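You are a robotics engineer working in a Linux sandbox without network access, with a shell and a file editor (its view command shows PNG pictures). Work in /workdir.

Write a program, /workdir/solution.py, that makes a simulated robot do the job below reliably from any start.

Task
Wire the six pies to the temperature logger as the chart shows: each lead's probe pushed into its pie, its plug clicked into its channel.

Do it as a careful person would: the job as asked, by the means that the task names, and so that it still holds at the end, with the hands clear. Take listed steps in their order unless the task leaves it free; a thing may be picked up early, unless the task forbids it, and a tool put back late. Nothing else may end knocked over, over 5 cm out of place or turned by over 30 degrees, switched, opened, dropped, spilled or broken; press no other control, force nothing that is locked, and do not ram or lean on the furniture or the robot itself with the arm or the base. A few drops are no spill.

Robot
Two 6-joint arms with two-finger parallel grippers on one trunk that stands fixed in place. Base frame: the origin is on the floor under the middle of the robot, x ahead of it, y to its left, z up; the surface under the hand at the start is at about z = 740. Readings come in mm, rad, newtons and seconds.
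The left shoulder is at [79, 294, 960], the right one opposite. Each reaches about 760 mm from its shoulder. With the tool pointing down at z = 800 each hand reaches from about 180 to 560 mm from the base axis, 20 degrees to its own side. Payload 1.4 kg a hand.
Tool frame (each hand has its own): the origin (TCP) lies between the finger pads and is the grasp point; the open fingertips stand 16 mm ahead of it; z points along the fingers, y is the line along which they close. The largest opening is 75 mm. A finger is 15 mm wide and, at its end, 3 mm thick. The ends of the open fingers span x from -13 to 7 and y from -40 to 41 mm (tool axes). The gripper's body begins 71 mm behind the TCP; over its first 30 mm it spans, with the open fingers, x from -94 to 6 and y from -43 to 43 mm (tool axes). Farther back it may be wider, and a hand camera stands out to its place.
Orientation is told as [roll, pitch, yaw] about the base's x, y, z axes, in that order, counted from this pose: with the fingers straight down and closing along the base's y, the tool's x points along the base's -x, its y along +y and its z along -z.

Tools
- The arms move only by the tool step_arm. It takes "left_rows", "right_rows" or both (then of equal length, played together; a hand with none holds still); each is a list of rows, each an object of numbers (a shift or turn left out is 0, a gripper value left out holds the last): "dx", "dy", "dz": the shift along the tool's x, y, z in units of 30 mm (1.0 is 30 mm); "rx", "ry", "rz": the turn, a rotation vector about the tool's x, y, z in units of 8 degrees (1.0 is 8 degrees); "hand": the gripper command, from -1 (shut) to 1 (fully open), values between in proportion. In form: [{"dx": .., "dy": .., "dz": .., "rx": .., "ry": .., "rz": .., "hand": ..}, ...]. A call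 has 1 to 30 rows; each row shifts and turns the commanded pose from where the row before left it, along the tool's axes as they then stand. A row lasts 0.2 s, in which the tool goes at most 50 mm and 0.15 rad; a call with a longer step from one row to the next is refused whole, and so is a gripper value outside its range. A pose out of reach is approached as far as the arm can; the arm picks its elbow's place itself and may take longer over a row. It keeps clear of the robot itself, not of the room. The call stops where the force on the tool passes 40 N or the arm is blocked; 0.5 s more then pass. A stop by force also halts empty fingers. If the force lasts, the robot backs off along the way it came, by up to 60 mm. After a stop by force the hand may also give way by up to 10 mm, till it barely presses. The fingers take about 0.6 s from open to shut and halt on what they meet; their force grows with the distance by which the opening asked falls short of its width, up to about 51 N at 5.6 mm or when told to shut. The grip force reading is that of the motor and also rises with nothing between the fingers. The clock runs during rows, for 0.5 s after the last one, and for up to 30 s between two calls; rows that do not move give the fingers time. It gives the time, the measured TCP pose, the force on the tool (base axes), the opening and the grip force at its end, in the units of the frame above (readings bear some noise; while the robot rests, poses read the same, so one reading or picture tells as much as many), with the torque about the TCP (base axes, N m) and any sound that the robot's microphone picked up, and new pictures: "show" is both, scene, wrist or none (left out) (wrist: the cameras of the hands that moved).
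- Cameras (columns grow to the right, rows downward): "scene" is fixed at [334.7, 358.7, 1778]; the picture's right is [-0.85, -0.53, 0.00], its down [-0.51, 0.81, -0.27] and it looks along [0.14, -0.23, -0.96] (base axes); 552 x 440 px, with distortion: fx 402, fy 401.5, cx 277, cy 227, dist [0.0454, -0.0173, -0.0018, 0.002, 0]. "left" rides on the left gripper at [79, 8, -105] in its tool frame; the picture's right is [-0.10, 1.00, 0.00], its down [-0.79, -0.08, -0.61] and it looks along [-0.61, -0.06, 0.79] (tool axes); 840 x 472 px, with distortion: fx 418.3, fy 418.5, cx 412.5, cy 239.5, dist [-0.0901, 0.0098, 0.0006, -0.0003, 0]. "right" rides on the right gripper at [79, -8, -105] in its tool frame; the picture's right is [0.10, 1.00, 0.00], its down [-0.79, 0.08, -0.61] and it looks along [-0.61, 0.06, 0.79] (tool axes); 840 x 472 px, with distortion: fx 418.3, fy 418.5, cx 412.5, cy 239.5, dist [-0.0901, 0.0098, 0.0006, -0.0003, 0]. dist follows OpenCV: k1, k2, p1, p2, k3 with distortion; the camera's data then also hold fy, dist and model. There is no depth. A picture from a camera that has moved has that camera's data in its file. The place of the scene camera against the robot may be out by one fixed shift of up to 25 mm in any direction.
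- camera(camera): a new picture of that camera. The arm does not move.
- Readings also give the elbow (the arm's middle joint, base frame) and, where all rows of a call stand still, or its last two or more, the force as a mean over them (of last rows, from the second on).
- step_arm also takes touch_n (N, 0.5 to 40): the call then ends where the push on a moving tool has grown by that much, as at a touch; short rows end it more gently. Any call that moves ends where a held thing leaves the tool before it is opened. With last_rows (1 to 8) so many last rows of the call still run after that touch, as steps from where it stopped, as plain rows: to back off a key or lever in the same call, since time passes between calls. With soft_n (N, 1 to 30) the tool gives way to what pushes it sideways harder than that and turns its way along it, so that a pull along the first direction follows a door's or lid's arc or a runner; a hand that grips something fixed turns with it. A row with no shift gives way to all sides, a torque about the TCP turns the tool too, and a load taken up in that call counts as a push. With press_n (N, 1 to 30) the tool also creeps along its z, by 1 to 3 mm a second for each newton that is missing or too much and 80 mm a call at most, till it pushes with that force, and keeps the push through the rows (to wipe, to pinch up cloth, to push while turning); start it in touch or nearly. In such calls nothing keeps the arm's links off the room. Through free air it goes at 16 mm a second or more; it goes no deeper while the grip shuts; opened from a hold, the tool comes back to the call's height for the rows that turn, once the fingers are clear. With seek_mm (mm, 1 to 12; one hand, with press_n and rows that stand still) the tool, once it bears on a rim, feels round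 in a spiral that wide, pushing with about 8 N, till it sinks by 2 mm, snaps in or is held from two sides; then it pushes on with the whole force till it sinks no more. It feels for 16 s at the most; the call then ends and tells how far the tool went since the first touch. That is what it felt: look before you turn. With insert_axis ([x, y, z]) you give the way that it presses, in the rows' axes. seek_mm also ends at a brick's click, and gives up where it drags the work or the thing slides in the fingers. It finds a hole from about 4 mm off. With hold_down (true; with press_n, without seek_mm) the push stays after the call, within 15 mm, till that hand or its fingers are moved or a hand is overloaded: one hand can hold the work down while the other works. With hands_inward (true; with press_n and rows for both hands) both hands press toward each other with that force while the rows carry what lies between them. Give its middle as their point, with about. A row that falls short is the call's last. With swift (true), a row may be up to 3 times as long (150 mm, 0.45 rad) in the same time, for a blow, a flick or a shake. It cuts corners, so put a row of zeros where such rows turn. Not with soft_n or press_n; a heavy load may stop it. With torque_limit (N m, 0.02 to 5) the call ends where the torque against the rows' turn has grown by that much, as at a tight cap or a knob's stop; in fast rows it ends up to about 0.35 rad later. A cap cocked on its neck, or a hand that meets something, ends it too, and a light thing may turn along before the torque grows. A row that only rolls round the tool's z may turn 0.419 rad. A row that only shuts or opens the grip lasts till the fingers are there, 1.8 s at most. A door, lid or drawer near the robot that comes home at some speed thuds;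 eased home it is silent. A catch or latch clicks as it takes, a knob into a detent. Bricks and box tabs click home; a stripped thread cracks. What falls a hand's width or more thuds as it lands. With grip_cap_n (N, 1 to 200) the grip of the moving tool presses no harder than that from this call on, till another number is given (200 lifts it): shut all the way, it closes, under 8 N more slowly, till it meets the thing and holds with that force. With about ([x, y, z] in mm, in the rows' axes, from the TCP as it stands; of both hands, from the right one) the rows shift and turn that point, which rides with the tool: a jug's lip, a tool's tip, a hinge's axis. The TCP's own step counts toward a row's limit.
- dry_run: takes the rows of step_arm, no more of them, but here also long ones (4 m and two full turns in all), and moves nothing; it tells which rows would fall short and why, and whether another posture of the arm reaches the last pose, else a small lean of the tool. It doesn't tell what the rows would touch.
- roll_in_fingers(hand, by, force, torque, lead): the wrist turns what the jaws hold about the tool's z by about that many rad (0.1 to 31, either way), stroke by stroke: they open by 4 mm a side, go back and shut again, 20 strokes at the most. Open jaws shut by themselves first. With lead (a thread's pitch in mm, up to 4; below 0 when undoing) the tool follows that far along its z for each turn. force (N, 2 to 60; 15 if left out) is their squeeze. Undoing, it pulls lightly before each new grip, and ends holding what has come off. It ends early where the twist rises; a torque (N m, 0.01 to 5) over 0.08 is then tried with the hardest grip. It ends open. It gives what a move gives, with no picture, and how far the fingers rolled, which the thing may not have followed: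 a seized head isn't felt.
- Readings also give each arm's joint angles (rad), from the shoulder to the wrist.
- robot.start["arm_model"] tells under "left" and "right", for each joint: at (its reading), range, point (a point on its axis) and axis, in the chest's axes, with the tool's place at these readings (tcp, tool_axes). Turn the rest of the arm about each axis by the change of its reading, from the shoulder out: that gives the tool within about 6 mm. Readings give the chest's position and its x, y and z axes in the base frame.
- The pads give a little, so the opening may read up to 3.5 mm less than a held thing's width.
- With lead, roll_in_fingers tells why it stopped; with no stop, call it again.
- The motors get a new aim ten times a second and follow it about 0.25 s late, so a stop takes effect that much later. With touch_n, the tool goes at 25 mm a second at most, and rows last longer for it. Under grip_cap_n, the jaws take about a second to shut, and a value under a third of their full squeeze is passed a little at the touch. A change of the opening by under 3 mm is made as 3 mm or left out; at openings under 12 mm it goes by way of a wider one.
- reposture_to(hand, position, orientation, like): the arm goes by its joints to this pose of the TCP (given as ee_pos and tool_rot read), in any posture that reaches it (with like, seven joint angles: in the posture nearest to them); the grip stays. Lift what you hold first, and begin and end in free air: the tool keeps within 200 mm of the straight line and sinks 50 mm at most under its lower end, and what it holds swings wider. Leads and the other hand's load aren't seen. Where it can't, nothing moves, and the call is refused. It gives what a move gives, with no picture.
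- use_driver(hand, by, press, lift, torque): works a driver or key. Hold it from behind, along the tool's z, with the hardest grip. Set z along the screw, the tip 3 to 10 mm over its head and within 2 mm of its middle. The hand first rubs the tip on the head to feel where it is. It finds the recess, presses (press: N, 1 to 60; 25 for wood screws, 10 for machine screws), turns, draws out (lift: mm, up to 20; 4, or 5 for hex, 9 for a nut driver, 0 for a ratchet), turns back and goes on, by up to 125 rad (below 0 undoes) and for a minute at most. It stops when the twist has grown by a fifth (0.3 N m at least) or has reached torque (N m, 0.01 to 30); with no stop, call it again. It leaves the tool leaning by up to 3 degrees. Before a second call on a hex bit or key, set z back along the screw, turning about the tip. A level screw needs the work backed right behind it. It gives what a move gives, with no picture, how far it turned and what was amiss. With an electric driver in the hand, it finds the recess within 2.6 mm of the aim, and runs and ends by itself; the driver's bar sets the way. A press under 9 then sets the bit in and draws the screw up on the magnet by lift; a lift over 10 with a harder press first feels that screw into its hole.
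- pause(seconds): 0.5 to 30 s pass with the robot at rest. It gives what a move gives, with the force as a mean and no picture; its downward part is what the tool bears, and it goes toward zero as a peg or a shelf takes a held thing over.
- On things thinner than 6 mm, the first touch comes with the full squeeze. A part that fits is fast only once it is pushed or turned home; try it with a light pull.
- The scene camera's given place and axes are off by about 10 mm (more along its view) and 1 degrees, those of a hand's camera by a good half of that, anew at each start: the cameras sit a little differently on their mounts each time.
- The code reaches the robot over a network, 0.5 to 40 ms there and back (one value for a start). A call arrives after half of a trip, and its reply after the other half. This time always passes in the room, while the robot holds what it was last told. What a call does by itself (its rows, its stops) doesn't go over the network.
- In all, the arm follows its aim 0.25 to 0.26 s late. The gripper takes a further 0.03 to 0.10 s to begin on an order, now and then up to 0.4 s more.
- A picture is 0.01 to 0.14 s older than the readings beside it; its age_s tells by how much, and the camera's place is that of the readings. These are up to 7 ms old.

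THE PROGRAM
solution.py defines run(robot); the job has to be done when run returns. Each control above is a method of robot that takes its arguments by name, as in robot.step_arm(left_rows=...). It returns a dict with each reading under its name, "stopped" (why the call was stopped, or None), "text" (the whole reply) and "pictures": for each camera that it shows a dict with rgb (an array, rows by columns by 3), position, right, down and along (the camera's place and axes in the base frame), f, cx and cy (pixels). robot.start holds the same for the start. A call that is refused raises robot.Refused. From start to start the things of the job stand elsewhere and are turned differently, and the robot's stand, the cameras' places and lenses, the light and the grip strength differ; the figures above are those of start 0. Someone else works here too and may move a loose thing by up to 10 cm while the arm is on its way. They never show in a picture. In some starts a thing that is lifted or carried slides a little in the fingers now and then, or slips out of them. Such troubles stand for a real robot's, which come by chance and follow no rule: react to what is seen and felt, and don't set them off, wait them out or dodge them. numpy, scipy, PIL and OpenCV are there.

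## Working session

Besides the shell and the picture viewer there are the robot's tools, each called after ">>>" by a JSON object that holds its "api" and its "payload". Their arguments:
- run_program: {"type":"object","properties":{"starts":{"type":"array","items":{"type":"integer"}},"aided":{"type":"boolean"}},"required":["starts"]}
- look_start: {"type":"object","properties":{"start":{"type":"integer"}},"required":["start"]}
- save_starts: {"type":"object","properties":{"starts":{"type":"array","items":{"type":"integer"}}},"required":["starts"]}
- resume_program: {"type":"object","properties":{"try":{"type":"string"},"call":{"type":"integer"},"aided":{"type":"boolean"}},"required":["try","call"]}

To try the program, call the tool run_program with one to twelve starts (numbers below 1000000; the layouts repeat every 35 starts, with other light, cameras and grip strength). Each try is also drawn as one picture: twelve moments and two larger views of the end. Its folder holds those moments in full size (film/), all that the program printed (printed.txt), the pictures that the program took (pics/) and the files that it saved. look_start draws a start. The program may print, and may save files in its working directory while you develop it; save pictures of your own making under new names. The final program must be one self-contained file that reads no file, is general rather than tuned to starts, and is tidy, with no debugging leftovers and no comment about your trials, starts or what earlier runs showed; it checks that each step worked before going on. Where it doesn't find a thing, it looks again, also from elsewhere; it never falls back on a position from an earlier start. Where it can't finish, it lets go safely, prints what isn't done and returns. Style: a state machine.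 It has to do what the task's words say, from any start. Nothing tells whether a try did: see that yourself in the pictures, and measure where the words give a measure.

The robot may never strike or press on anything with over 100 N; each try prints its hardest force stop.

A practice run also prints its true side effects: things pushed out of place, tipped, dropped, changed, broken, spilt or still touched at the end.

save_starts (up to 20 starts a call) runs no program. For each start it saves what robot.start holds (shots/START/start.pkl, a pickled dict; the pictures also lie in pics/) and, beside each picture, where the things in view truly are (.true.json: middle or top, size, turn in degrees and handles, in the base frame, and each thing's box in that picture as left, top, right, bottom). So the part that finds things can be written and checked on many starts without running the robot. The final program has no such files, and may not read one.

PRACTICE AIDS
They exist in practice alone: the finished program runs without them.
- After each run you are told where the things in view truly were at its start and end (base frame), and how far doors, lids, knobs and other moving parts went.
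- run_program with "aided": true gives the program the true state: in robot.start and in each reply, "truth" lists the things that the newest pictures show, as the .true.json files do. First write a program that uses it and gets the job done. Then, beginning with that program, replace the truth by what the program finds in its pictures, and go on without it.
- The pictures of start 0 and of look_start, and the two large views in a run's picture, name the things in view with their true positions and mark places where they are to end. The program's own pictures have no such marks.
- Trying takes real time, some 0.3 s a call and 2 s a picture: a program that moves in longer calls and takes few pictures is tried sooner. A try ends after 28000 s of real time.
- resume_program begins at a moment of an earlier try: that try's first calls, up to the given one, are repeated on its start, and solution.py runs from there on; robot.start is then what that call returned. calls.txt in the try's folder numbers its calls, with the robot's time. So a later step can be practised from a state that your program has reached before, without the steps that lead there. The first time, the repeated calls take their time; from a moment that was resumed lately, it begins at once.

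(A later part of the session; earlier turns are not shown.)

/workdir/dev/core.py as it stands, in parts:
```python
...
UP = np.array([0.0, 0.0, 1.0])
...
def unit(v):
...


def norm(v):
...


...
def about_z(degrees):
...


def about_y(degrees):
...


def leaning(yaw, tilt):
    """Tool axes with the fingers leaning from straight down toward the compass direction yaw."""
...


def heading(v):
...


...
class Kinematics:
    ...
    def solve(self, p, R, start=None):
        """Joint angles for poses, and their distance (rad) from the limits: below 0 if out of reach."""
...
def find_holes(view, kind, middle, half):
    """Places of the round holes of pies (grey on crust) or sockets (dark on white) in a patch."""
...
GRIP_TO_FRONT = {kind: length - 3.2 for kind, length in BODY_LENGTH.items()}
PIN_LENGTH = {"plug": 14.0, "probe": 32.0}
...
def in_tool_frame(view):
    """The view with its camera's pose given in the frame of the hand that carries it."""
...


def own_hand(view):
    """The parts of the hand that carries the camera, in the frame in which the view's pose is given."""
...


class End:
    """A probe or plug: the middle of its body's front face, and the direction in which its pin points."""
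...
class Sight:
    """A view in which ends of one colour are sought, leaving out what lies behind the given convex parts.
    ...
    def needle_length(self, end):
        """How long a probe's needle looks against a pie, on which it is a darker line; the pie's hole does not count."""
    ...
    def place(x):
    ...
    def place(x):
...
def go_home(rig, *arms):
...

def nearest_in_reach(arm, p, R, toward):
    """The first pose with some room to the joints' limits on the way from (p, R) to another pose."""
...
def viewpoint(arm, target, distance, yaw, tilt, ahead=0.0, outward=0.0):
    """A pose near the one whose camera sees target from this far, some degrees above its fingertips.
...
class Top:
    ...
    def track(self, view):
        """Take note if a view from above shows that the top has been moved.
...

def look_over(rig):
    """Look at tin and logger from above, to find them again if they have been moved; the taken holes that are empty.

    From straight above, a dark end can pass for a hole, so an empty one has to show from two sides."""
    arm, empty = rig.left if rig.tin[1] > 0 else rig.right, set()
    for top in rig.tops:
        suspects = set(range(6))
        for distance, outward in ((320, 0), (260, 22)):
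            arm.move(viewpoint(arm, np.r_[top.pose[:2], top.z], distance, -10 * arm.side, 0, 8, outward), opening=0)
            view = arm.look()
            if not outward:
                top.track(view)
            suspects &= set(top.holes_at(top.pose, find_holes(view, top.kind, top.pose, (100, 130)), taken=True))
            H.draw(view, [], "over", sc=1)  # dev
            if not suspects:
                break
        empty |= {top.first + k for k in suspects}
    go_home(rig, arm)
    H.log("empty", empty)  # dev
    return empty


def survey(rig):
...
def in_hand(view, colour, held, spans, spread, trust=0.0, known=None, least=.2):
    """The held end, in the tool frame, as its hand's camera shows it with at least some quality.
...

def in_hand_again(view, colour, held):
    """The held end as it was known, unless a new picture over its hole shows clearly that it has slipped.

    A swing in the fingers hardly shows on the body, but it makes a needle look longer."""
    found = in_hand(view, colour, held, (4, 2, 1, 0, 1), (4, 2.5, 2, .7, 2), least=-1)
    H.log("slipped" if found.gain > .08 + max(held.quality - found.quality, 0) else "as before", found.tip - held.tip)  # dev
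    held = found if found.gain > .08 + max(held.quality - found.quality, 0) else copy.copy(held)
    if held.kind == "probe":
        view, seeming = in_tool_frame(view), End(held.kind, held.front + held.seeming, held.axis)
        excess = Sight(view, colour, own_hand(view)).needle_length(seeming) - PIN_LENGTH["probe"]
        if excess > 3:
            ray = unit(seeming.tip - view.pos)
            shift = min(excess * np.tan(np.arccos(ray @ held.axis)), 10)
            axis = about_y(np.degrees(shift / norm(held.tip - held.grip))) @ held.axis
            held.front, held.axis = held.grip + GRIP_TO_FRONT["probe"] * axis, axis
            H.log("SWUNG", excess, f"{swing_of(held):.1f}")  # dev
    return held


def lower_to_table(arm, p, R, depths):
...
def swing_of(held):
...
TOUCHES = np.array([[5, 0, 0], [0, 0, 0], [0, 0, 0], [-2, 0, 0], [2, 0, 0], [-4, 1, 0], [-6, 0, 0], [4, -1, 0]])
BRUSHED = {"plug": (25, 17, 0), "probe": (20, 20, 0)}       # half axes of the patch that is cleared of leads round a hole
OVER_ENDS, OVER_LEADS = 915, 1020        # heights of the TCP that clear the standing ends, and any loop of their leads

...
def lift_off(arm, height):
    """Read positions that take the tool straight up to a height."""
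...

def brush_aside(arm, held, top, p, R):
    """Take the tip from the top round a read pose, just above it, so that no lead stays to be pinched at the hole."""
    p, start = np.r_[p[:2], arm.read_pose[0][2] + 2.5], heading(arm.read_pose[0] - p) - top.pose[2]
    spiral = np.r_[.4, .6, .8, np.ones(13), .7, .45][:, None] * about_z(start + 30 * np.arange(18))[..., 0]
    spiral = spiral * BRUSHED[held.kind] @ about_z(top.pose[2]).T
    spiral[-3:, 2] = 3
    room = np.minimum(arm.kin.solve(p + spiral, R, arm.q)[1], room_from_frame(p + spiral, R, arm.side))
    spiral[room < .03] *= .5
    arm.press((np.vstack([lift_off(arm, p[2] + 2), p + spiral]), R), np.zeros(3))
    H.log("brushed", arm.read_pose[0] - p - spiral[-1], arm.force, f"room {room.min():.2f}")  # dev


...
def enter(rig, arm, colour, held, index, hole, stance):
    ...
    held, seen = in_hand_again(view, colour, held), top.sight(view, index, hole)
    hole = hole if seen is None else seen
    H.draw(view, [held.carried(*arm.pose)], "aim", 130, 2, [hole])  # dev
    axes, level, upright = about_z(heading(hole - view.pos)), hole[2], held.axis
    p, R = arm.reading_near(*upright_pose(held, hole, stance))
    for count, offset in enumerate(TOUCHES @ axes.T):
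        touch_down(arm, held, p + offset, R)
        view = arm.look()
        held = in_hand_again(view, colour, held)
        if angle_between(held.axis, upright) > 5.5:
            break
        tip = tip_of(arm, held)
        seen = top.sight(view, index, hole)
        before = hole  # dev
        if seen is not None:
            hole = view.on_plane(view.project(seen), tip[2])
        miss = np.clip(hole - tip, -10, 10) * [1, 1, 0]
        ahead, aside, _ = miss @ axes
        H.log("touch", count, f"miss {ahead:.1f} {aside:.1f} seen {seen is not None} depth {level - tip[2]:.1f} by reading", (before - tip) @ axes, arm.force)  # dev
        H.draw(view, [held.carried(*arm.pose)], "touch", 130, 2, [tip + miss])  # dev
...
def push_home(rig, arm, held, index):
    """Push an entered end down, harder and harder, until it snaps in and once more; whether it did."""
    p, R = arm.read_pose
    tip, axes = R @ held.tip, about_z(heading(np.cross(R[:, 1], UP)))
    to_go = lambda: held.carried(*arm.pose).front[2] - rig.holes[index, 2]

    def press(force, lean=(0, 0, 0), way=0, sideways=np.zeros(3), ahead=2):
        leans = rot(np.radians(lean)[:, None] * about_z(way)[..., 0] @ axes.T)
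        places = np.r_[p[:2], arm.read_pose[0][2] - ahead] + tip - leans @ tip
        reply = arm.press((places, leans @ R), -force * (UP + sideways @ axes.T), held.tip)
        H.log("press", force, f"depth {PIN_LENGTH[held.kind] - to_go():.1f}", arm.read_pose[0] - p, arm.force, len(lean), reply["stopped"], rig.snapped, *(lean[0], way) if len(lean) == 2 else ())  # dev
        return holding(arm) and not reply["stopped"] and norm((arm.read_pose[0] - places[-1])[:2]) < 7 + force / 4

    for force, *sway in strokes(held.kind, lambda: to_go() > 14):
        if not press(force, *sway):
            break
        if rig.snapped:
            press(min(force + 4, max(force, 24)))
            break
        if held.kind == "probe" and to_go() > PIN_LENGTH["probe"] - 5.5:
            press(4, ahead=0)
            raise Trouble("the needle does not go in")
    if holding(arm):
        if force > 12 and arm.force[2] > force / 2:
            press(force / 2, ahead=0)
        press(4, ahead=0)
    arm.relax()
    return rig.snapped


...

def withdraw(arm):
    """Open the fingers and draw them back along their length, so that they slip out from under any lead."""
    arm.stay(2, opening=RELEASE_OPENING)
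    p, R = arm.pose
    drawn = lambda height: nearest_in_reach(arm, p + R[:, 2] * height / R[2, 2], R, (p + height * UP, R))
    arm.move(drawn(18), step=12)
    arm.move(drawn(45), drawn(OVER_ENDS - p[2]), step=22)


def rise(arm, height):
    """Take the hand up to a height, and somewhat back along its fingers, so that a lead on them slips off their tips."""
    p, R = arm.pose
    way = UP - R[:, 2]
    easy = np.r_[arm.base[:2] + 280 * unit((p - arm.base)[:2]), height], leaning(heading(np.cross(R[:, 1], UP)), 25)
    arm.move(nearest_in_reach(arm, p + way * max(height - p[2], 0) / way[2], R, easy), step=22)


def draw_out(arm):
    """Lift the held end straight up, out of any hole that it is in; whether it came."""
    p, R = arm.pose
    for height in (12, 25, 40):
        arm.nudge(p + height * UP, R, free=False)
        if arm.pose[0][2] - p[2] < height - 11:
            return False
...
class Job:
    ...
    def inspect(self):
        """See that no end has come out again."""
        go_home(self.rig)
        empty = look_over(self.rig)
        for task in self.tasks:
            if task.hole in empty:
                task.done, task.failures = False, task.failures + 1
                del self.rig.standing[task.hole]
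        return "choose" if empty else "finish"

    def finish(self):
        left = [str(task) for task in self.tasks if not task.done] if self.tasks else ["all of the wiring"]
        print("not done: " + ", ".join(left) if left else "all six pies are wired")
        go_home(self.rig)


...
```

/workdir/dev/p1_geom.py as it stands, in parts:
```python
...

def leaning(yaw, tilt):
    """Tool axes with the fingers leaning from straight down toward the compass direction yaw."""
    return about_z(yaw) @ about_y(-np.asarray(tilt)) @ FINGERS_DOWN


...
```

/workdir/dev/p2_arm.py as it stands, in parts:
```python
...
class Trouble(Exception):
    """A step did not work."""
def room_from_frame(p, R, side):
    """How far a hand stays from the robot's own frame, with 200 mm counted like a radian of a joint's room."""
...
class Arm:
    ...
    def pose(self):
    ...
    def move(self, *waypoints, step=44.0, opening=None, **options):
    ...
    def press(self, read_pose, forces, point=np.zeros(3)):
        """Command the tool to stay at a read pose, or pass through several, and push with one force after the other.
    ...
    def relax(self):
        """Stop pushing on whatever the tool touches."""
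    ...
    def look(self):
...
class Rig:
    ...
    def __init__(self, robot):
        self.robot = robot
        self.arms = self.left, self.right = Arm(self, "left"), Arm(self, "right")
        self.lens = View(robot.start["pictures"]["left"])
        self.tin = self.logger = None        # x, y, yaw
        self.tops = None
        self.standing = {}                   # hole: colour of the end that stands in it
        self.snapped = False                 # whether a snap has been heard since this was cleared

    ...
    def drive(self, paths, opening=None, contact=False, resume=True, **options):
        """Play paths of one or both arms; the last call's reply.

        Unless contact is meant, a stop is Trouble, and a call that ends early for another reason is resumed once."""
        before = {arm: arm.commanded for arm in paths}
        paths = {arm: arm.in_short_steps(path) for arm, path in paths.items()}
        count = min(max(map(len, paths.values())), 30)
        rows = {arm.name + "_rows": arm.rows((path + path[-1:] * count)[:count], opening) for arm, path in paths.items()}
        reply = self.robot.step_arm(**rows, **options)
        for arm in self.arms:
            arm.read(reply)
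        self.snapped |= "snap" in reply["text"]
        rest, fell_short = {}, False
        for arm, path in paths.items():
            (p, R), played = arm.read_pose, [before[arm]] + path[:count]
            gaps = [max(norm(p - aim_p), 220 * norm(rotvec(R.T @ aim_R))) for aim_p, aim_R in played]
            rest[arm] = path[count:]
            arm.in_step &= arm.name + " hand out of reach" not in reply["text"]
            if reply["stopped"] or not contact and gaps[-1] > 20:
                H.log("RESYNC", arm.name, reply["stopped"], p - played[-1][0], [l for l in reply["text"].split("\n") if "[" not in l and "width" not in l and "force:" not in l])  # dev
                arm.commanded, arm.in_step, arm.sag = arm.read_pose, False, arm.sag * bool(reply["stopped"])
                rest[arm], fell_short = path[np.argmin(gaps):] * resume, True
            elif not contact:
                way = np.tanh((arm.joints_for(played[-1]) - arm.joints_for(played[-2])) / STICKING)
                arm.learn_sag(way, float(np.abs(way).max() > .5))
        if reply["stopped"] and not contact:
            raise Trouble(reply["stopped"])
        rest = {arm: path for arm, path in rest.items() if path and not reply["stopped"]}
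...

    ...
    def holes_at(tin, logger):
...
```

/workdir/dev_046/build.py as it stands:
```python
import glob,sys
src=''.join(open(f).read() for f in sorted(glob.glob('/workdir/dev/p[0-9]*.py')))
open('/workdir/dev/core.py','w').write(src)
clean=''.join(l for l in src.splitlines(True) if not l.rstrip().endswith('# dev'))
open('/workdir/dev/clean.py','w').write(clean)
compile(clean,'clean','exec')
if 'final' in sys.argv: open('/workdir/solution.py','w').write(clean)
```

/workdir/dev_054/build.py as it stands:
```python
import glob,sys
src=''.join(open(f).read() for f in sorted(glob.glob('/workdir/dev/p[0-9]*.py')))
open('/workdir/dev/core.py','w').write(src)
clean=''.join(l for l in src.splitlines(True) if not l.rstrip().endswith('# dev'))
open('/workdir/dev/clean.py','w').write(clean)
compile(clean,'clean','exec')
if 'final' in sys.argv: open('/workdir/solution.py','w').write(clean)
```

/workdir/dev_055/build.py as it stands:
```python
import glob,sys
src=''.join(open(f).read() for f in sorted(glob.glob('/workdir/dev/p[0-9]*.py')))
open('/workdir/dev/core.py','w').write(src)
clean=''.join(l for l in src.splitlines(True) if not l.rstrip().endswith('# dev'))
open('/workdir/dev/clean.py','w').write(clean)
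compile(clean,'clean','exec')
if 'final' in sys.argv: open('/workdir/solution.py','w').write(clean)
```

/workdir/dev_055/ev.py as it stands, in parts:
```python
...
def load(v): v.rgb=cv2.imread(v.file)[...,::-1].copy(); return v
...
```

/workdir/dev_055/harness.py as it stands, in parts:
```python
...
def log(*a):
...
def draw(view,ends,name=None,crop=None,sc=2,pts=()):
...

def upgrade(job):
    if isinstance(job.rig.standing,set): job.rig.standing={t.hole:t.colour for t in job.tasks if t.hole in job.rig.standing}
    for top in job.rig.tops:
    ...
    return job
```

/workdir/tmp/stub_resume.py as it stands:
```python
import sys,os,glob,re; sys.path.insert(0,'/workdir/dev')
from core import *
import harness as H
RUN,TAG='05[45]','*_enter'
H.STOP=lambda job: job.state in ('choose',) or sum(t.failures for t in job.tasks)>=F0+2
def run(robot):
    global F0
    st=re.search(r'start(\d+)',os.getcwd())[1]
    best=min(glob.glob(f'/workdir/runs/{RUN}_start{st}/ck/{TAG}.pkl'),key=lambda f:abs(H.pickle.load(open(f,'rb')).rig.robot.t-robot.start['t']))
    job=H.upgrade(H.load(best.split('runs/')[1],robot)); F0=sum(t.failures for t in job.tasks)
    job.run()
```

```bash
cd /workdir; cat > /tmp/e4.py <<'E'
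import sys; sys.path.insert(0,'/workdir/dev'); from sub import *
fn('p7','brush_aside','''def brush_aside(arm, held, top, p, R):
    """Take the tip from the top round a read pose, so that no lead stays to be pinched at the hole."""
    p, start = np.r_[p[:2], arm.read_pose[0][2]], heading(arm.read_pose[0] - p) - top.pose[2]
    circle = about_z(start + np.arange(0, 361, 36))[..., 0] + UP
    rounds = [np.vstack([circle * size, circle[0] * [*size[:2], 10]]) for size in BRUSHED[held.kind]]
    way = np.vstack(rounds + [circle[0] * [12, 12, 10]]) @ about_z(top.pose[2]).T
    room = np.minimum(arm.kin.solve(p + way, R, arm.q)[1], room_from_frame(p + way, R, arm.side))
    way[room < .03, :2] *= .45
    arm.press((np.vstack([lift_off(arm, p[2] + 4), p + way]), R), np.zeros(3))
    H.log("brushed", arm.read_pose[0] - p - way[-1], arm.force, f"room {room.min():.2f}")  # dev
''')
sub('p7','''BRUSHED = {"plug": (25, 17, 0), "probe": (20, 20, 0)}       # half axes of the patch that is cleared of leads round a hole
''','''# Half axes and height of the tip's rounds about a hole: inside a pie's rim for leads that lie, above it for those that hang.
BRUSHED = {"plug": [(26, 18, 2.5)], "probe": [(18, 18, 2.5), (40, 40, 10)]}
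''','''    arm.move(drawn(45), drawn(OVER_ENDS - p[2]), step=22)
''','''    climb(arm, drawn(45), drawn(OVER_ENDS - p[2]))
''','''def withdraw(arm):''','''def climb(arm, *waypoints):
    """Take the hand up through poses, a short way at a time; whether no lead held it back."""
    path = arm.path(waypoints, 22)
    for k in range(0, len(path), 2):
        if arm.rig.drive({arm: path[k:k + 2]}, contact=True)["stopped"]:
            raise Trouble("something is in the %s hand's way" % arm.name)
        if arm.commanded[0][2] - arm.read_pose[0][2] > 24 and arm.force[2] < -4:
            H.log("HELD BACK", arm.read_pose[0], arm.commanded[0] - arm.read_pose[0], arm.force); arm.rig.robot.camera(camera="scene"); arm.look()  # dev
            arm.relax()
            return False
    return True


def withdraw(arm):''','''        held = in_hand_again(view, colour, held)
        if angle''','''        held = in_hand_again(view, colour, held)
        if count > 1 and held.kind == "probe":
            held = swung_as_seen(view, colour, held)
        if angle''')
fn('p7','rise','''def rise(arm, height):
    """Take the hand up to a height, and somewhat back along its fingers, so that a lead on them slips off their tips.

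    If it is caught in a loop, it tries again on all sides of that place."""
    R = arm.pose[1]
    way, yaw, caught = UP - R[:, 2], heading(np.cross(R[:, 1], UP)), None
    for turned in (90, -90, 0, 180, None):
        p = arm.pose[0]
        easy = np.r_[arm.base[:2] + 280 * unit((p - arm.base)[:2]), height], leaning(yaw, 25)
        if climb(arm, nearest_in_reach(arm, p + way * max(height - p[2], 0) / way[2], R, easy)) or turned is None:
            return
        caught = arm.pose[0] - 10 * UP if caught is None else caught
        arm.move((caught, R), nearest_in_reach(arm, caught + about_z(yaw + turned) @ [70, 0, 0], R, (caught, R)), step=15, contact=True)
''')
fn('p5','in_hand_again','''def in_hand_again(view, colour, held):
    """The held end as it was known, unless a new picture shows clearly that it has slipped."""
    found = in_hand(view, colour, held, (4, 2, 1, 0, 1), (4, 2.5, 2, .7, 2), least=-1)
    H.log("slipped" if found.gain > .08 + max(held.quality - found.quality, 0) else "as before", found.tip - held.tip)  # dev
    return found if found.gain > .08 + max(held.quality - found.quality, 0) else held


def swung_as_seen(view, colour, held):
    """A held probe over its pie. If it has swung in the fingers, that hardly shows on its body, but its needle looks longer."""
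    view, held = in_tool_frame(view), copy.copy(held)
    seeming = End(held.kind, held.front + held.seeming, held.axis)
    excess = Sight(view, colour, own_hand(view)).needle_length(seeming) - PIN_LENGTH["probe"]
    if excess > 3:
        shift = min(excess * np.tan(np.arccos(unit(seeming.tip - view.pos) @ held.axis)), 10)
        axis = about_y(np.degrees(shift / norm(held.tip - held.grip))) @ held.axis
        held.front, held.axis = held.grip + GRIP_TO_FRONT["probe"] * axis, axis
        H.log("SWUNG", excess, f"{swing_of(held):.1f}")  # dev
    return held
''')
fn('p4','look_over','''def look_over(rig, sides):
    """Look at tin and logger, to find them again if they have been moved; the taken holes that are empty.

    A lead can hide a hole, and from straight above a dark end can pass for one, so it has to show from two sides."""
    arm, seen = rig.left if rig.tin[1] > 0 else rig.right, []
    for top in rig.tops:
        for side, (distance, tilt, outward) in enumerate(((320, 0, 0), (260, 0, 22), (260, 45, 0))[:sides]):
            arm.move(viewpoint(arm, np.r_[top.pose[:2], top.z], distance, -10 * arm.side, tilt, 8, outward), opening=0)
            view = arm.look()
            if side == 0:
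                top.track(view)
            seen += [top.first + k for k in top.holes_at(top.pose, find_holes(view, top.kind, top.pose, (100, 130)), taken=True)]
            H.draw(view, [], "over", sc=1)  # dev
    go_home(rig, arm)
    H.log("empty", seen)  # dev
    return {hole for hole in seen if seen.count(hole) > 1}
''')
sub('p8','''        look_over(rig)
''','''        look_over(rig, sides=1)
''','look_over(self.rig)','look_over(self.rig, sides=3)')
E
python3 /tmp/e4.py; python3 dev/build.py; python3 - <<'E'
import sys; sys.path.insert(0,'dev')
from ev import *
for run in ('060_start642','060_start655'):
  rig=pickle.load(open(glob.glob(f'runs/{run}/ck/*red_plug_release.pkl')[0],'rb')).rig
  arm=rig.left if rig.tin[1] > 0 else rig.right
  for top in rig.tops:
    for d,t,o in ((320, 0, 0), (260, 0, 22), (260, 45, 0),(300,-20,0),(320,30,0),(320,0,-15)):
        p,R=viewpoint(arm, np.r_[top.pose[:2], top.z], d, -10 * arm.side, t, 8, o); print(run[-3:],top.name,d,t,o,p,R[:,2],'cam',p+R@arm.mount[0]-np.r_[top.pose[:2],top.z])
E
ls runs/060_start642/ck | grep "^10[89]"; sed -n 1083p runs/060_start642/trace.txt | cut -c1-40; grep -n " 1035\.[0-9] s" runs/060_start642/calls.txt
```

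```text
642 tin 320 0 0 [379.3  67.4 970.1] [ 0. -0. -1.] cam [-132.7   57.6  279.8]
642 tin 260 0 22 [411.8  99.7 911.4] [ 0.  -0.4 -0.9] cam [-97.3 119.1 209.6]
642 tin 260 45 0 [325.4  65.7 869.9] [ 0.7 -0.1 -0.7] cam [-234.5   56.1   97.3]
642 tin 300 -20 0 [386.   81.3 943.8] [ 0. -0. -1.] cam [-115.3   85.5  256.1]
642 tin 320 30 0 [302.6  73.1 931.9] [ 0.5 -0.1 -0.9] cam [-248.1   61.9  192.3]
642 tin 320 0 -15 [369.2  47.3 959. ] [ 0.1  0.1 -1. ] cam [-146.2   30.3  267.8]
642 logger 320 0 0 [450.1  94.3 956.8] [ 0.1 -0.1 -1. ] cam [-216.3  104.3  256.1]
642 logger 260 0 22 [501.3 104.1 914.8] [ 0.1 -0.3 -1. ] cam [-160.9  133.7  207.7]
642 logger 260 45 0 [474.8  53.5 873.3] [ 0.7 -0.1 -0.7] cam [-234.5   56.1   97.3]
642 logger 300 -20 0 [434.9 109.9 941.4] [ 0.1 -0.  -1. ] cam [-224.   124.1  245.2]
642 logger 320 30 0 [451.9  61.  935.3] [ 0.5 -0.1 -0.9] cam [-248.1   61.9  192.3]
642 logger 320 0 -15 [432.4  84.3 950.7] [ 0.2  0.  -1. ] cam [-236.3   87.3  250.5]
655 tin 320 0 0 [240.3 -38.6 979.5] [ 0.  0. -1.] cam [-122.3  -38.1  293.3]
655 tin 260 0 22 [263.3 -80.5 911.1] [ 0.   0.4 -0.9] cam [ -99.4 -117.9  209.3]
655 tin 260 45 0 [206.3 -43.3 869.1] [ 0.7  0.3 -0.7] cam [-197.3  -78.2   95.5]
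655 tin 300 -20 0 [294.  -29.7 950.7] [-0.1  0.  -1. ] cam [-46.5 -50.4 271.7]
655 tin 320 30 0 [154.  -53.8 930.7] [ 0.5  0.1 -0.9] cam [-249.9  -60.6  190.4]
655 tin 320 0 -15 [253.7  -7.9 958.5] [ 0.1 -0.1 -1. ] cam [-110.8  -19.   267.8]
655 logger 320 0 0 [367.1 -45.2 967.1] [ 0.1  0.  -1. ] cam [-142.7  -72.   270.7]
655 logger 260 0 22 [407.2 -68.1 914.5] [ 0.   0.4 -0.9] cam [ -99.4 -117.9  209.3]
655 logger 260 45 0 [321.3 -34.2 872.5] [ 0.7  0.1 -0.7] cam [-235.5  -54.9   95.5]
655 logger 300 -20 0 [376.8 -59.1 945.1] [-0.  0. -1.] cam [-120.2  -96.9  253.6]
655 logger 320 30 0 [297.9 -41.4 934.1] [ 0.5  0.1 -0.9] cam [-249.9  -60.6  190.4]
655 logger 320 0 -15 [355.6 -33.3 955.5] [ 0.1 -0.1 -1. ] cam [-156.6  -57.   258.1]
1083_red_plug_release.pkl
1089_choose.pkl
1089_red_plug_inspect.pkl
108_black_probe_hover.pkl
1096_red_plug_finish.pkl
1083 1035.4 step_arm {'left_rows': 2} [5
1083:1083 1035.4 s step_arm
```

```bash
cd /workdir; cat > /tmp/e5.py <<'E'
import sys; sys.path.insert(0,'/workdir/dev'); from sub import *
fn('p4','look_over','''def look_over(rig):
    """Look at tin and logger from above, to find them again if they have been moved; the taken holes that are empty.

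    A dark end can pass for a hole, so an empty one has to show from two sides. As a lead can hide it,
    the other sides are also tried whenever an end has been heard to pop out."""
    arm, empty = rig.left if rig.tin[1] > 0 else rig.right, set()
    for top in rig.tops:
        seen = []
        for side, (distance, tilt, outward) in enumerate(((320, 0, 0), (300, 0, 22), (330, 20, 0), (300, 0, -15))):
            arm.move(viewpoint(arm, np.r_[top.pose[:2], top.z], distance, -10 * arm.side, tilt, 8, outward), opening=0)
            view = arm.look()
            if side == 0:
                top.track(view)
            seen += top.holes_at(top.pose, find_holes(view, top.kind, top.pose, (100, 130)), taken=True)
            H.draw(view, [], "over", sc=1); H.log("suspects", top.name, seen)  # dev
            if not seen and not rig.popped:
                break
        empty |= {top.first + k for k in seen if seen.count(k) > 1}
    go_home(rig, arm)
    H.log("empty", empty)  # dev
    return empty
''')
sub('p8','look_over(rig, sides=1)','look_over(rig)','''look_over(self.rig, sides=3)
''','''look_over(self.rig)
        self.rig.popped &= not empty
''','''        print("not done''','''        left += ["an end that was heard to pop out"] * self.rig.popped
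        print("not done''')
sub('p2','''        self.snapped = False                 # whether a snap has been heard since this was cleared''','''        self.snapped = self.popped = False   # whether an end was heard to go home, or to come out, since these were cleared''','''        self.snapped |= "snap" in reply["text"]
''','''        self.snapped |= "snap" in reply["text"]
        self.popped |= "pop" in reply["text"]
''')
E
python3 /tmp/e5.py; python3 dev/build.py; sed -i 's/^def upgrade(job):/def upgrade(job):\n    job.rig.popped=getattr(job.rig,"popped",False)/' dev/harness.py; sed "s/RUN,TAG=.*/RUN,TAG='060','*[er][sn][et]*'/" tmp/stub_resume.py | sed "s/RUN,TAG=.*/RUN,TAG='060','*_release'/; s/^H.STOP=.*/H.STOP=lambda job: sum(t.failures for t in job.tasks)>=F0+2/" > solution.py; cat solution.py
```

```text
import sys,os,glob,re; sys.path.insert(0,'/workdir/dev')
from core import *
import harness as H
RUN,TAG='060','*_release'
H.STOP=lambda job: sum(t.failures for t in job.tasks)>=F0+2
def run(robot):
    global F0
    st=re.search(r'start(\d+)',os.getcwd())[1]
    best=min(glob.glob(f'/workdir/runs/{RUN}_start{st}/ck/{TAG}.pkl'),key=lambda f:abs(H.pickle.load(open(f,'rb')).rig.robot.t-robot.start['t']))
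    job=H.upgrade(H.load(best.split('runs/')[1],robot)); F0=sum(t.failures for t in job.tasks)
    job.run()
```

>>> {"api": "resume_program", "payload": {"try": "060_start642", "call": 1083, "aided": true}}

```text
start 642: the program ran to its end; ended at 1056 s after 24 calls; force stops 0; side effects: none; picture: runs/061_start642/film.png
truly, at the start (base frame, mm): red lead middle [474.0, 350.0, 743.0]; red probe middle [359.0, 439.0, 746.0], turned -122.0 degrees; red plug middle [364.0, 391.0, 746.0], turned -125.0 degrees; blue lead middle [487.0, 319.0, 744.0]; blue probe middle [358.0, 350.0, 746.0], turned -95.0 degrees; blue plug middle [358.0, 313.0, 746.0], turned -99.0 degrees; green lead middle [483.0, 187.0, 743.0]; green probe middle [373.0, 264.0, 746.0], turned -117.0 degrees; green plug middle [362.0, 227.0, 746.0], turned -117.0 degrees; black lead middle [652.0, -192.0, 742.0]; black probe middle [535.0, -177.0, 746.0], turned -71.0 degrees; black plug middle [553.0, -212.0, 746.0], turned -71.0 degrees; white lead middle [464.0, -174.0, 742.0]; white probe middle [339.0, -154.0, 746.0], turned -58.0 degrees; white plug middle [364.0, -183.0, 746.0], turned -58.0 degrees; purple lead middle [575.0, -448.0, 743.0]
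truly, at the end (base frame, mm): red lead middle [520.0, 84.0, 828.0]; red probe middle [401.0, 122.0, 798.0], turned -103.0 degrees; red plug middle [590.0, 45.0, 809.0], turned -56.0 degrees; blue lead middle [573.0, 58.0, 821.0]; blue probe middle [483.0, 120.0, 798.0], turned -102.0 degrees; blue plug middle [586.0, -26.0, 807.0], turned -45.0 degrees; green lead middle [509.0, 117.0, 829.0]; green probe middle [399.0, 40.0, 798.0], turned 164.0 degrees; green plug middle [596.0, 117.0, 807.0], turned -87.0 degrees; black lead middle [569.0, 37.0, 857.0]; black probe middle [481.0, 38.0, 802.0], turned -59.0 degrees; black plug middle [593.0, 81.0, 807.0], turned -102.0 degrees; white lead middle [523.0, -17.0, 819.0]; white probe middle [397.0, -42.0, 798.0], turned -36.0 degrees; white plug middle [588.0, 9.0, 807.0], turned -80.0 degrees; purple lead middle [537.0, -60.0, 819.0]
all six pies are wired
```

```bash
cd /workdir; cut -c1-150 runs/061_start642/log.txt | head -20; cut -c1-110 runs/061_start642/trace.txt | head -20; grep -o "heard.*" runs/061_start642/trace.txt; ls runs/061_start642/pics; python3 - <<'E'
import cv2,glob,numpy as np
s=sorted(glob.glob('runs/061_start642/pics/*scene.png')); l=sorted(glob.glob('runs/061_start642/pics/*left.png'))
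a=cv2.resize(cv2.imread(s[-1])[120:330,150:400],(562,472),interpolation=cv2.INTER_CUBIC)
cv2.imwrite('tmp/m.png',np.hstack([a,cv2.imread(l[-3])]))
E
```

```text
[1083 1035] STATE red_plug_release cpu2
[1087 1039] HELD BACK [533.2  59.3 879.2] [ 6.  -6.2 25.4] [ 1.5 -1.  -5.8]
[1091 1041] HELD BACK [513.5  70.8 883.8] [ 8.6 -8.7 38.5] [  1.8   0.5 -10.4]
[1100 1048] STATE choose cpu2 [590.0, 45.0, 809.0] 2
[1100 1048] STATE red_plug_inspect cpu2
[1103 1052] match tin [0. 0. 0.] 0.70 votes 0 doubt 0.00
[1103 1052] match tin [-1.4  3.   0. ] 0.71 votes 0 doubt 0.08
[1103 1052] match tin [-82.4   5.4   0. ] 0.66 votes 0 doubt 0.22
[1103 1052] match tin [ 0.9 82.5  0. ] 0.61 votes 0 doubt 0.22
[1103 1052] suspects tin []
[1105 1053] match logger [0. 0. 0.] 0.37 votes 0 doubt 0.00
[1105 1053] match logger [-0.5 37.6  0. ] 0.40 votes 0 doubt 0.22
[1105 1053] match logger [ 1.9 73.5  0. ] 0.39 votes 0 doubt 0.22
[1105 1053] match logger [ 87.3 -85.3   3. ] 0.39 votes 0 doubt 0.22
[1105 1053] suspects logger []
[1106 1056] empty set()
[1106 1056] STATE red_plug_finish cpu3
1084 1036.6 step_arm {'left_rows': 2} [588.4, 46.0, 830.7] F[0.5, -0.6, -0.3] w22.2 g0.1 left joints allow a t
1085 1037.5 step_arm {'left_rows': 2} [577.2, 46.9, 843.9] F[3.9, -1.9, -0.2] w22.5 g0.1 left joints allow a t
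1086 1038.4 step_arm {'left_rows': 2} [559.5, 51.2, 869.2] F[1.3, -1.5, -1.2] w22.5 g0.2 left joints allow a t
1087 1039.4 step_arm {'left_rows': 2} [533.2, 59.3, 879.2] F[1.5, -1.0, -5.8] w22.5 g0.7 left joints allow a t
1088 1039.4 camera {'camera': 'scene'}
1089 1039.4 camera {'camera': 'left'}
1090 1040.3 step_arm {'left_rows': 2} [532.6, 62.0, 876.8] F[0.2, -0.6, -1.9] w22.5 g0.0 left joints allow a t
1091 1041.3 step_arm {'left_rows': 2} [513.5, 70.8, 883.8] F[1.8, 0.5, -10.4] w22.5 g0.5 left joints allow a t
1092 1041.3 camera {'camera': 'scene'}
1093 1041.3 camera {'camera': 'left'}
1094 1042.3 step_arm {'left_rows': 2} [513.2, 73.6, 879.3] F[-3.0, 1.3, -3.7] w22.5 g0.0 left joints allow a t
1095 1044.2 step_arm {'left_rows': 7} [525.9, 144.6, 872.2] F[1.0, -1.3, -0.9] w22.5 g0.1 left joints allow a 
1096 1045.1 step_arm {'left_rows': 2} [515.6, 146.9, 906.0] F[0.6, 0.3, -1.4] w22.5 g0.0 left joints allow a t
1097 1046.1 step_arm {'left_rows': 2} [506.9, 146.0, 944.1] F[0.0, 0.5, -1.5] w22.5 g0.1 left joints allow a t
1098 1047.0 step_arm {'left_rows': 2} [498.9, 146.7, 983.0] F[-2.4, 1.1, -0.5] w22.5 g0.0 left joints allow a 
1099 1047.9 step_arm {'left_rows': 2} [489.1, 146.7, 1020.3] F[-2.1, 1.1, -3.2] w22.5 g0.2 left joints allow a
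1100 1047.9 camera {'camera': 'left'}
1101 1049.9 step_arm {'left_rows': 7, 'right_rows': 7} [282.7, 348.4, 954.5] F[3.5, 0.4, 0.7] w22.5 g0.0 [273.
1102 1051.9 step_arm {'left_rows': 7} [386.7, 59.4, 971.7] F[-6.2, 4.8, -2.8] w0.0 g42.0 left joints allow a t
1103 1051.9 camera {'camera': 'left'}
1147_scene.json
1147_scene.png
1148_left.json
1148_left.png
1151_scene.json
1151_scene.png
1152_left.json
1152_left.png
1159_left.json
1159_left.png
1162_left.json
1162_left.png
1164_left.json
1164_left.png
```

View /workdir/tmp/m.png

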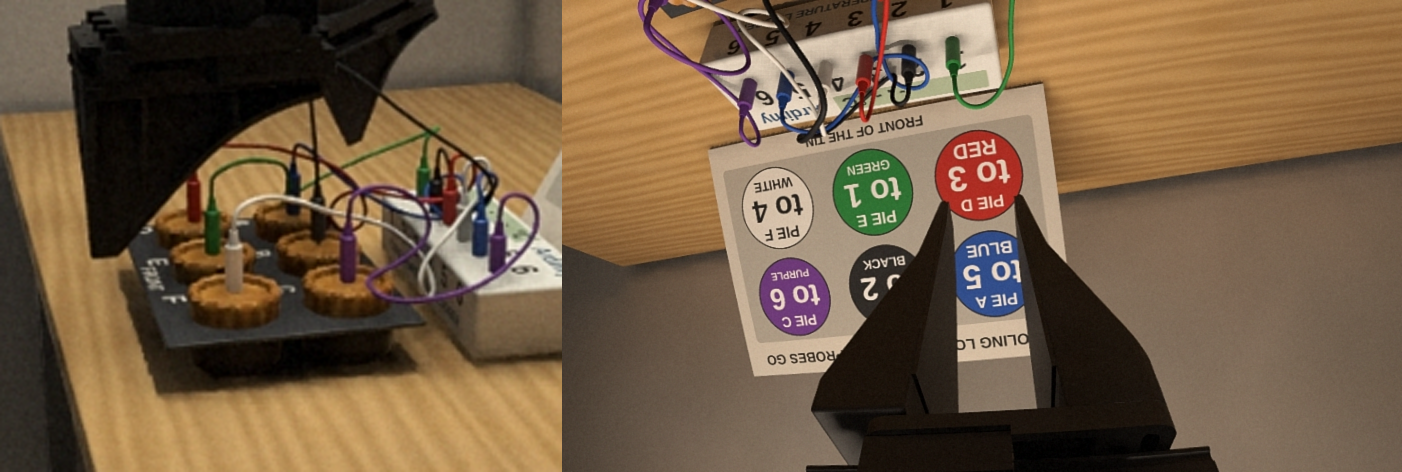

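```bash
cd /workdir; cat > /tmp/e6.py <<'E'
import sys; sys.path.insert(0,'/workdir/dev'); from sub import *
fn('p7','climb','''def climb(arm, *waypoints):
    """Take the hand up through poses, a short way at a time. If a loop holds it back, it tries on all sides of that place."""
    path, ways_out, caught = arm.path(waypoints, 22), [90 * arm.side, -90 * arm.side, 0, 180], None
    while path:
        if arm.rig.drive({arm: path[:2]}, contact=True)["stopped"]:
            raise Trouble("something is in the %s hand's way" % arm.name)
        path = path[2:]
        if arm.commanded[0][2] - arm.read_pose[0][2] > 22 and arm.force[2] < -4:
            H.log("HELD BACK", arm.read_pose[0], arm.commanded[0] - arm.read_pose[0], arm.force); arm.rig.robot.camera(camera="scene")  # dev
            arm.relax()
            if not ways_out:
                raise Trouble("the %s hand is caught in a lead" % arm.name)
            caught = p, R = caught or (arm.pose[0] - 10 * UP, arm.pose[1])
            beside = nearest_in_reach(arm, p + about_z(bearing(R) + ways_out.pop(0)) @ [70, 0, 0], R, caught)
            arm.move(caught, beside, step=15, contact=True)
            path = arm.path([nearest_in_reach(arm, np.r_[beside[0][:2], waypoints[-1][0][2]], R, waypoints[-1])], 22)
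''')
fn('p7','rise','''def rise(arm, height):
    """Take the hand up to a height, and somewhat back along its fingers, so that a lead on them slips off their tips."""
    p, R = arm.pose
    way = UP - R[:, 2]
    easy = np.r_[arm.base[:2] + 280 * unit((p - arm.base)[:2]), height], leaning(bearing(R), 25)
    climb(arm, nearest_in_reach(arm, p + way * max(height - p[2], 0) / way[2], R, easy))
''')
sub('p7','about_z(heading(np.cross(R[:, 1], UP)))','about_z(bearing(R))')
sub('p1','''def leaning(''','''def bearing(R):
    """The compass direction of a hand."""
    return heading(np.cross(R[:, 1], UP))


def leaning(''')
E
python3 /tmp/e6.py; grep -n "heading(np.cross(" dev/p*.py | cut -c1-140; python3 dev/build.py; cp tmp/stub_full.py solution.py; sed -n 1,100p dev/p1_geom.py; cat dev/build.py
```

```text
dev/p1_geom.py:68:    return heading(np.cross(R[:, 1], UP))
import contextlib
import copy
import itertools

import cv2
import numpy as np
from scipy.optimize import least_squares
from scipy.spatial.transform import Rotation
import harness as H  # dev

# Lengths are in mm, in the base frame unless said otherwise.
TABLE_Z = 740.0
PIE_Z = 791.6                    # height of the pies' holes
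SOCKET_Z = PIE_Z + 3.4           # height of the logger's top
PIE_PITCH, SOCKET_PITCH = 82.0, 36.0
PIE_GRID = PIE_PITCH * np.array([[x, y, 0] for x in (.5, -.5) for y in (1, 0, -1)])   # A..F
SOCKET_ROW = SOCKET_PITCH * np.array([[0, 2.5 - i, 0] for i in range(6)])             # 1..6
FINGERTIP = np.array([6.0, 1.5, 15.5])   # corner seen by the hand's camera, y beyond half the opening
FULL_OPENING = 75.0
UP = np.array([0.0, 0.0, 1.0])
FINGERS_DOWN = np.diag([-1.0, 1.0, -1.0])


# ---------------------------------------------------------------- geometry

def unit(v):
    v = np.asarray(v, float)
    return v / np.maximum(np.linalg.norm(v, axis=-1, keepdims=True), 1e-9)


def norm(v):
    return np.linalg.norm(v, axis=-1)


def rot(w):
    """Rotation matrices of rotation vectors."""
    w = np.asarray(w, float)
    return Rotation.from_rotvec(w.reshape(-1, 3)).as_matrix().reshape(w.shape + (3,))


def rotvec(R):
    return Rotation.from_matrix(R.reshape(-1, 3, 3)).as_rotvec().reshape(R.shape[:-1])


def turn(R, v):
    return (R @ np.asarray(v, float)[..., None])[..., 0]


def inverse(R):
    return np.swapaxes(R, -1, -2)


def orthonormal(columns):
    u, _, v = np.linalg.svd(np.array(columns, float).T)
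    return u @ v


def about_z(degrees):
    return rot(np.multiply.outer(np.radians(degrees), UP))


def about_y(degrees):
    return rot(np.multiply.outer(np.radians(degrees), [0, 1, 0]))


def bearing(R):
    """The compass direction of a hand."""
    return heading(np.cross(R[:, 1], UP))


def leaning(yaw, tilt):
    """Tool axes with the fingers leaning from straight down toward the compass direction yaw."""
    return about_z(yaw) @ about_y(-np.asarray(tilt)) @ FINGERS_DOWN


def heading(v):
    return np.degrees(np.arctan2(v[..., 1], v[..., 0]))


def angle_between(a, b):
    return np.degrees(np.arccos(np.clip(np.sum(unit(a) * unit(b), -1), -1, 1)))


def placed(points, pose, z):
    """Points of a thing that stands at pose = (x, y, yaw) at height z."""
    return points @ about_z(pose[2]).T + [pose[0], pose[1], z]


def plane_grid(x0, x1, y0, y1, z, step):
    x, y = np.meshgrid(np.arange(x0, x1, step), np.arange(y0, y1, step), indexing="ij")
    return np.stack([x, y, np.full(x.shape, float(z))], -1)


# ---------------------------------------------------------------- arm model

class Kinematics:
    """The nominal arm; every method works on stacks of postures."""

    def __init__(self, model, chest):
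        self.used = [i for i, axis in enumerate(model["axis"]) if np.any(axis)]
import glob,sys
src=''.join(open(f).read() for f in sorted(glob.glob('/workdir/dev/p[0-9]*.py')))
open('/workdir/dev/core.py','w').write(src)
clean=''.join(l for l in src.splitlines(True) if not l.rstrip().endswith('# dev'))
open('/workdir/dev/clean.py','w').write(clean)
compile(clean,'clean','exec')
if 'final' in sys.argv: open('/workdir/solution.py','w').write(clean)
```

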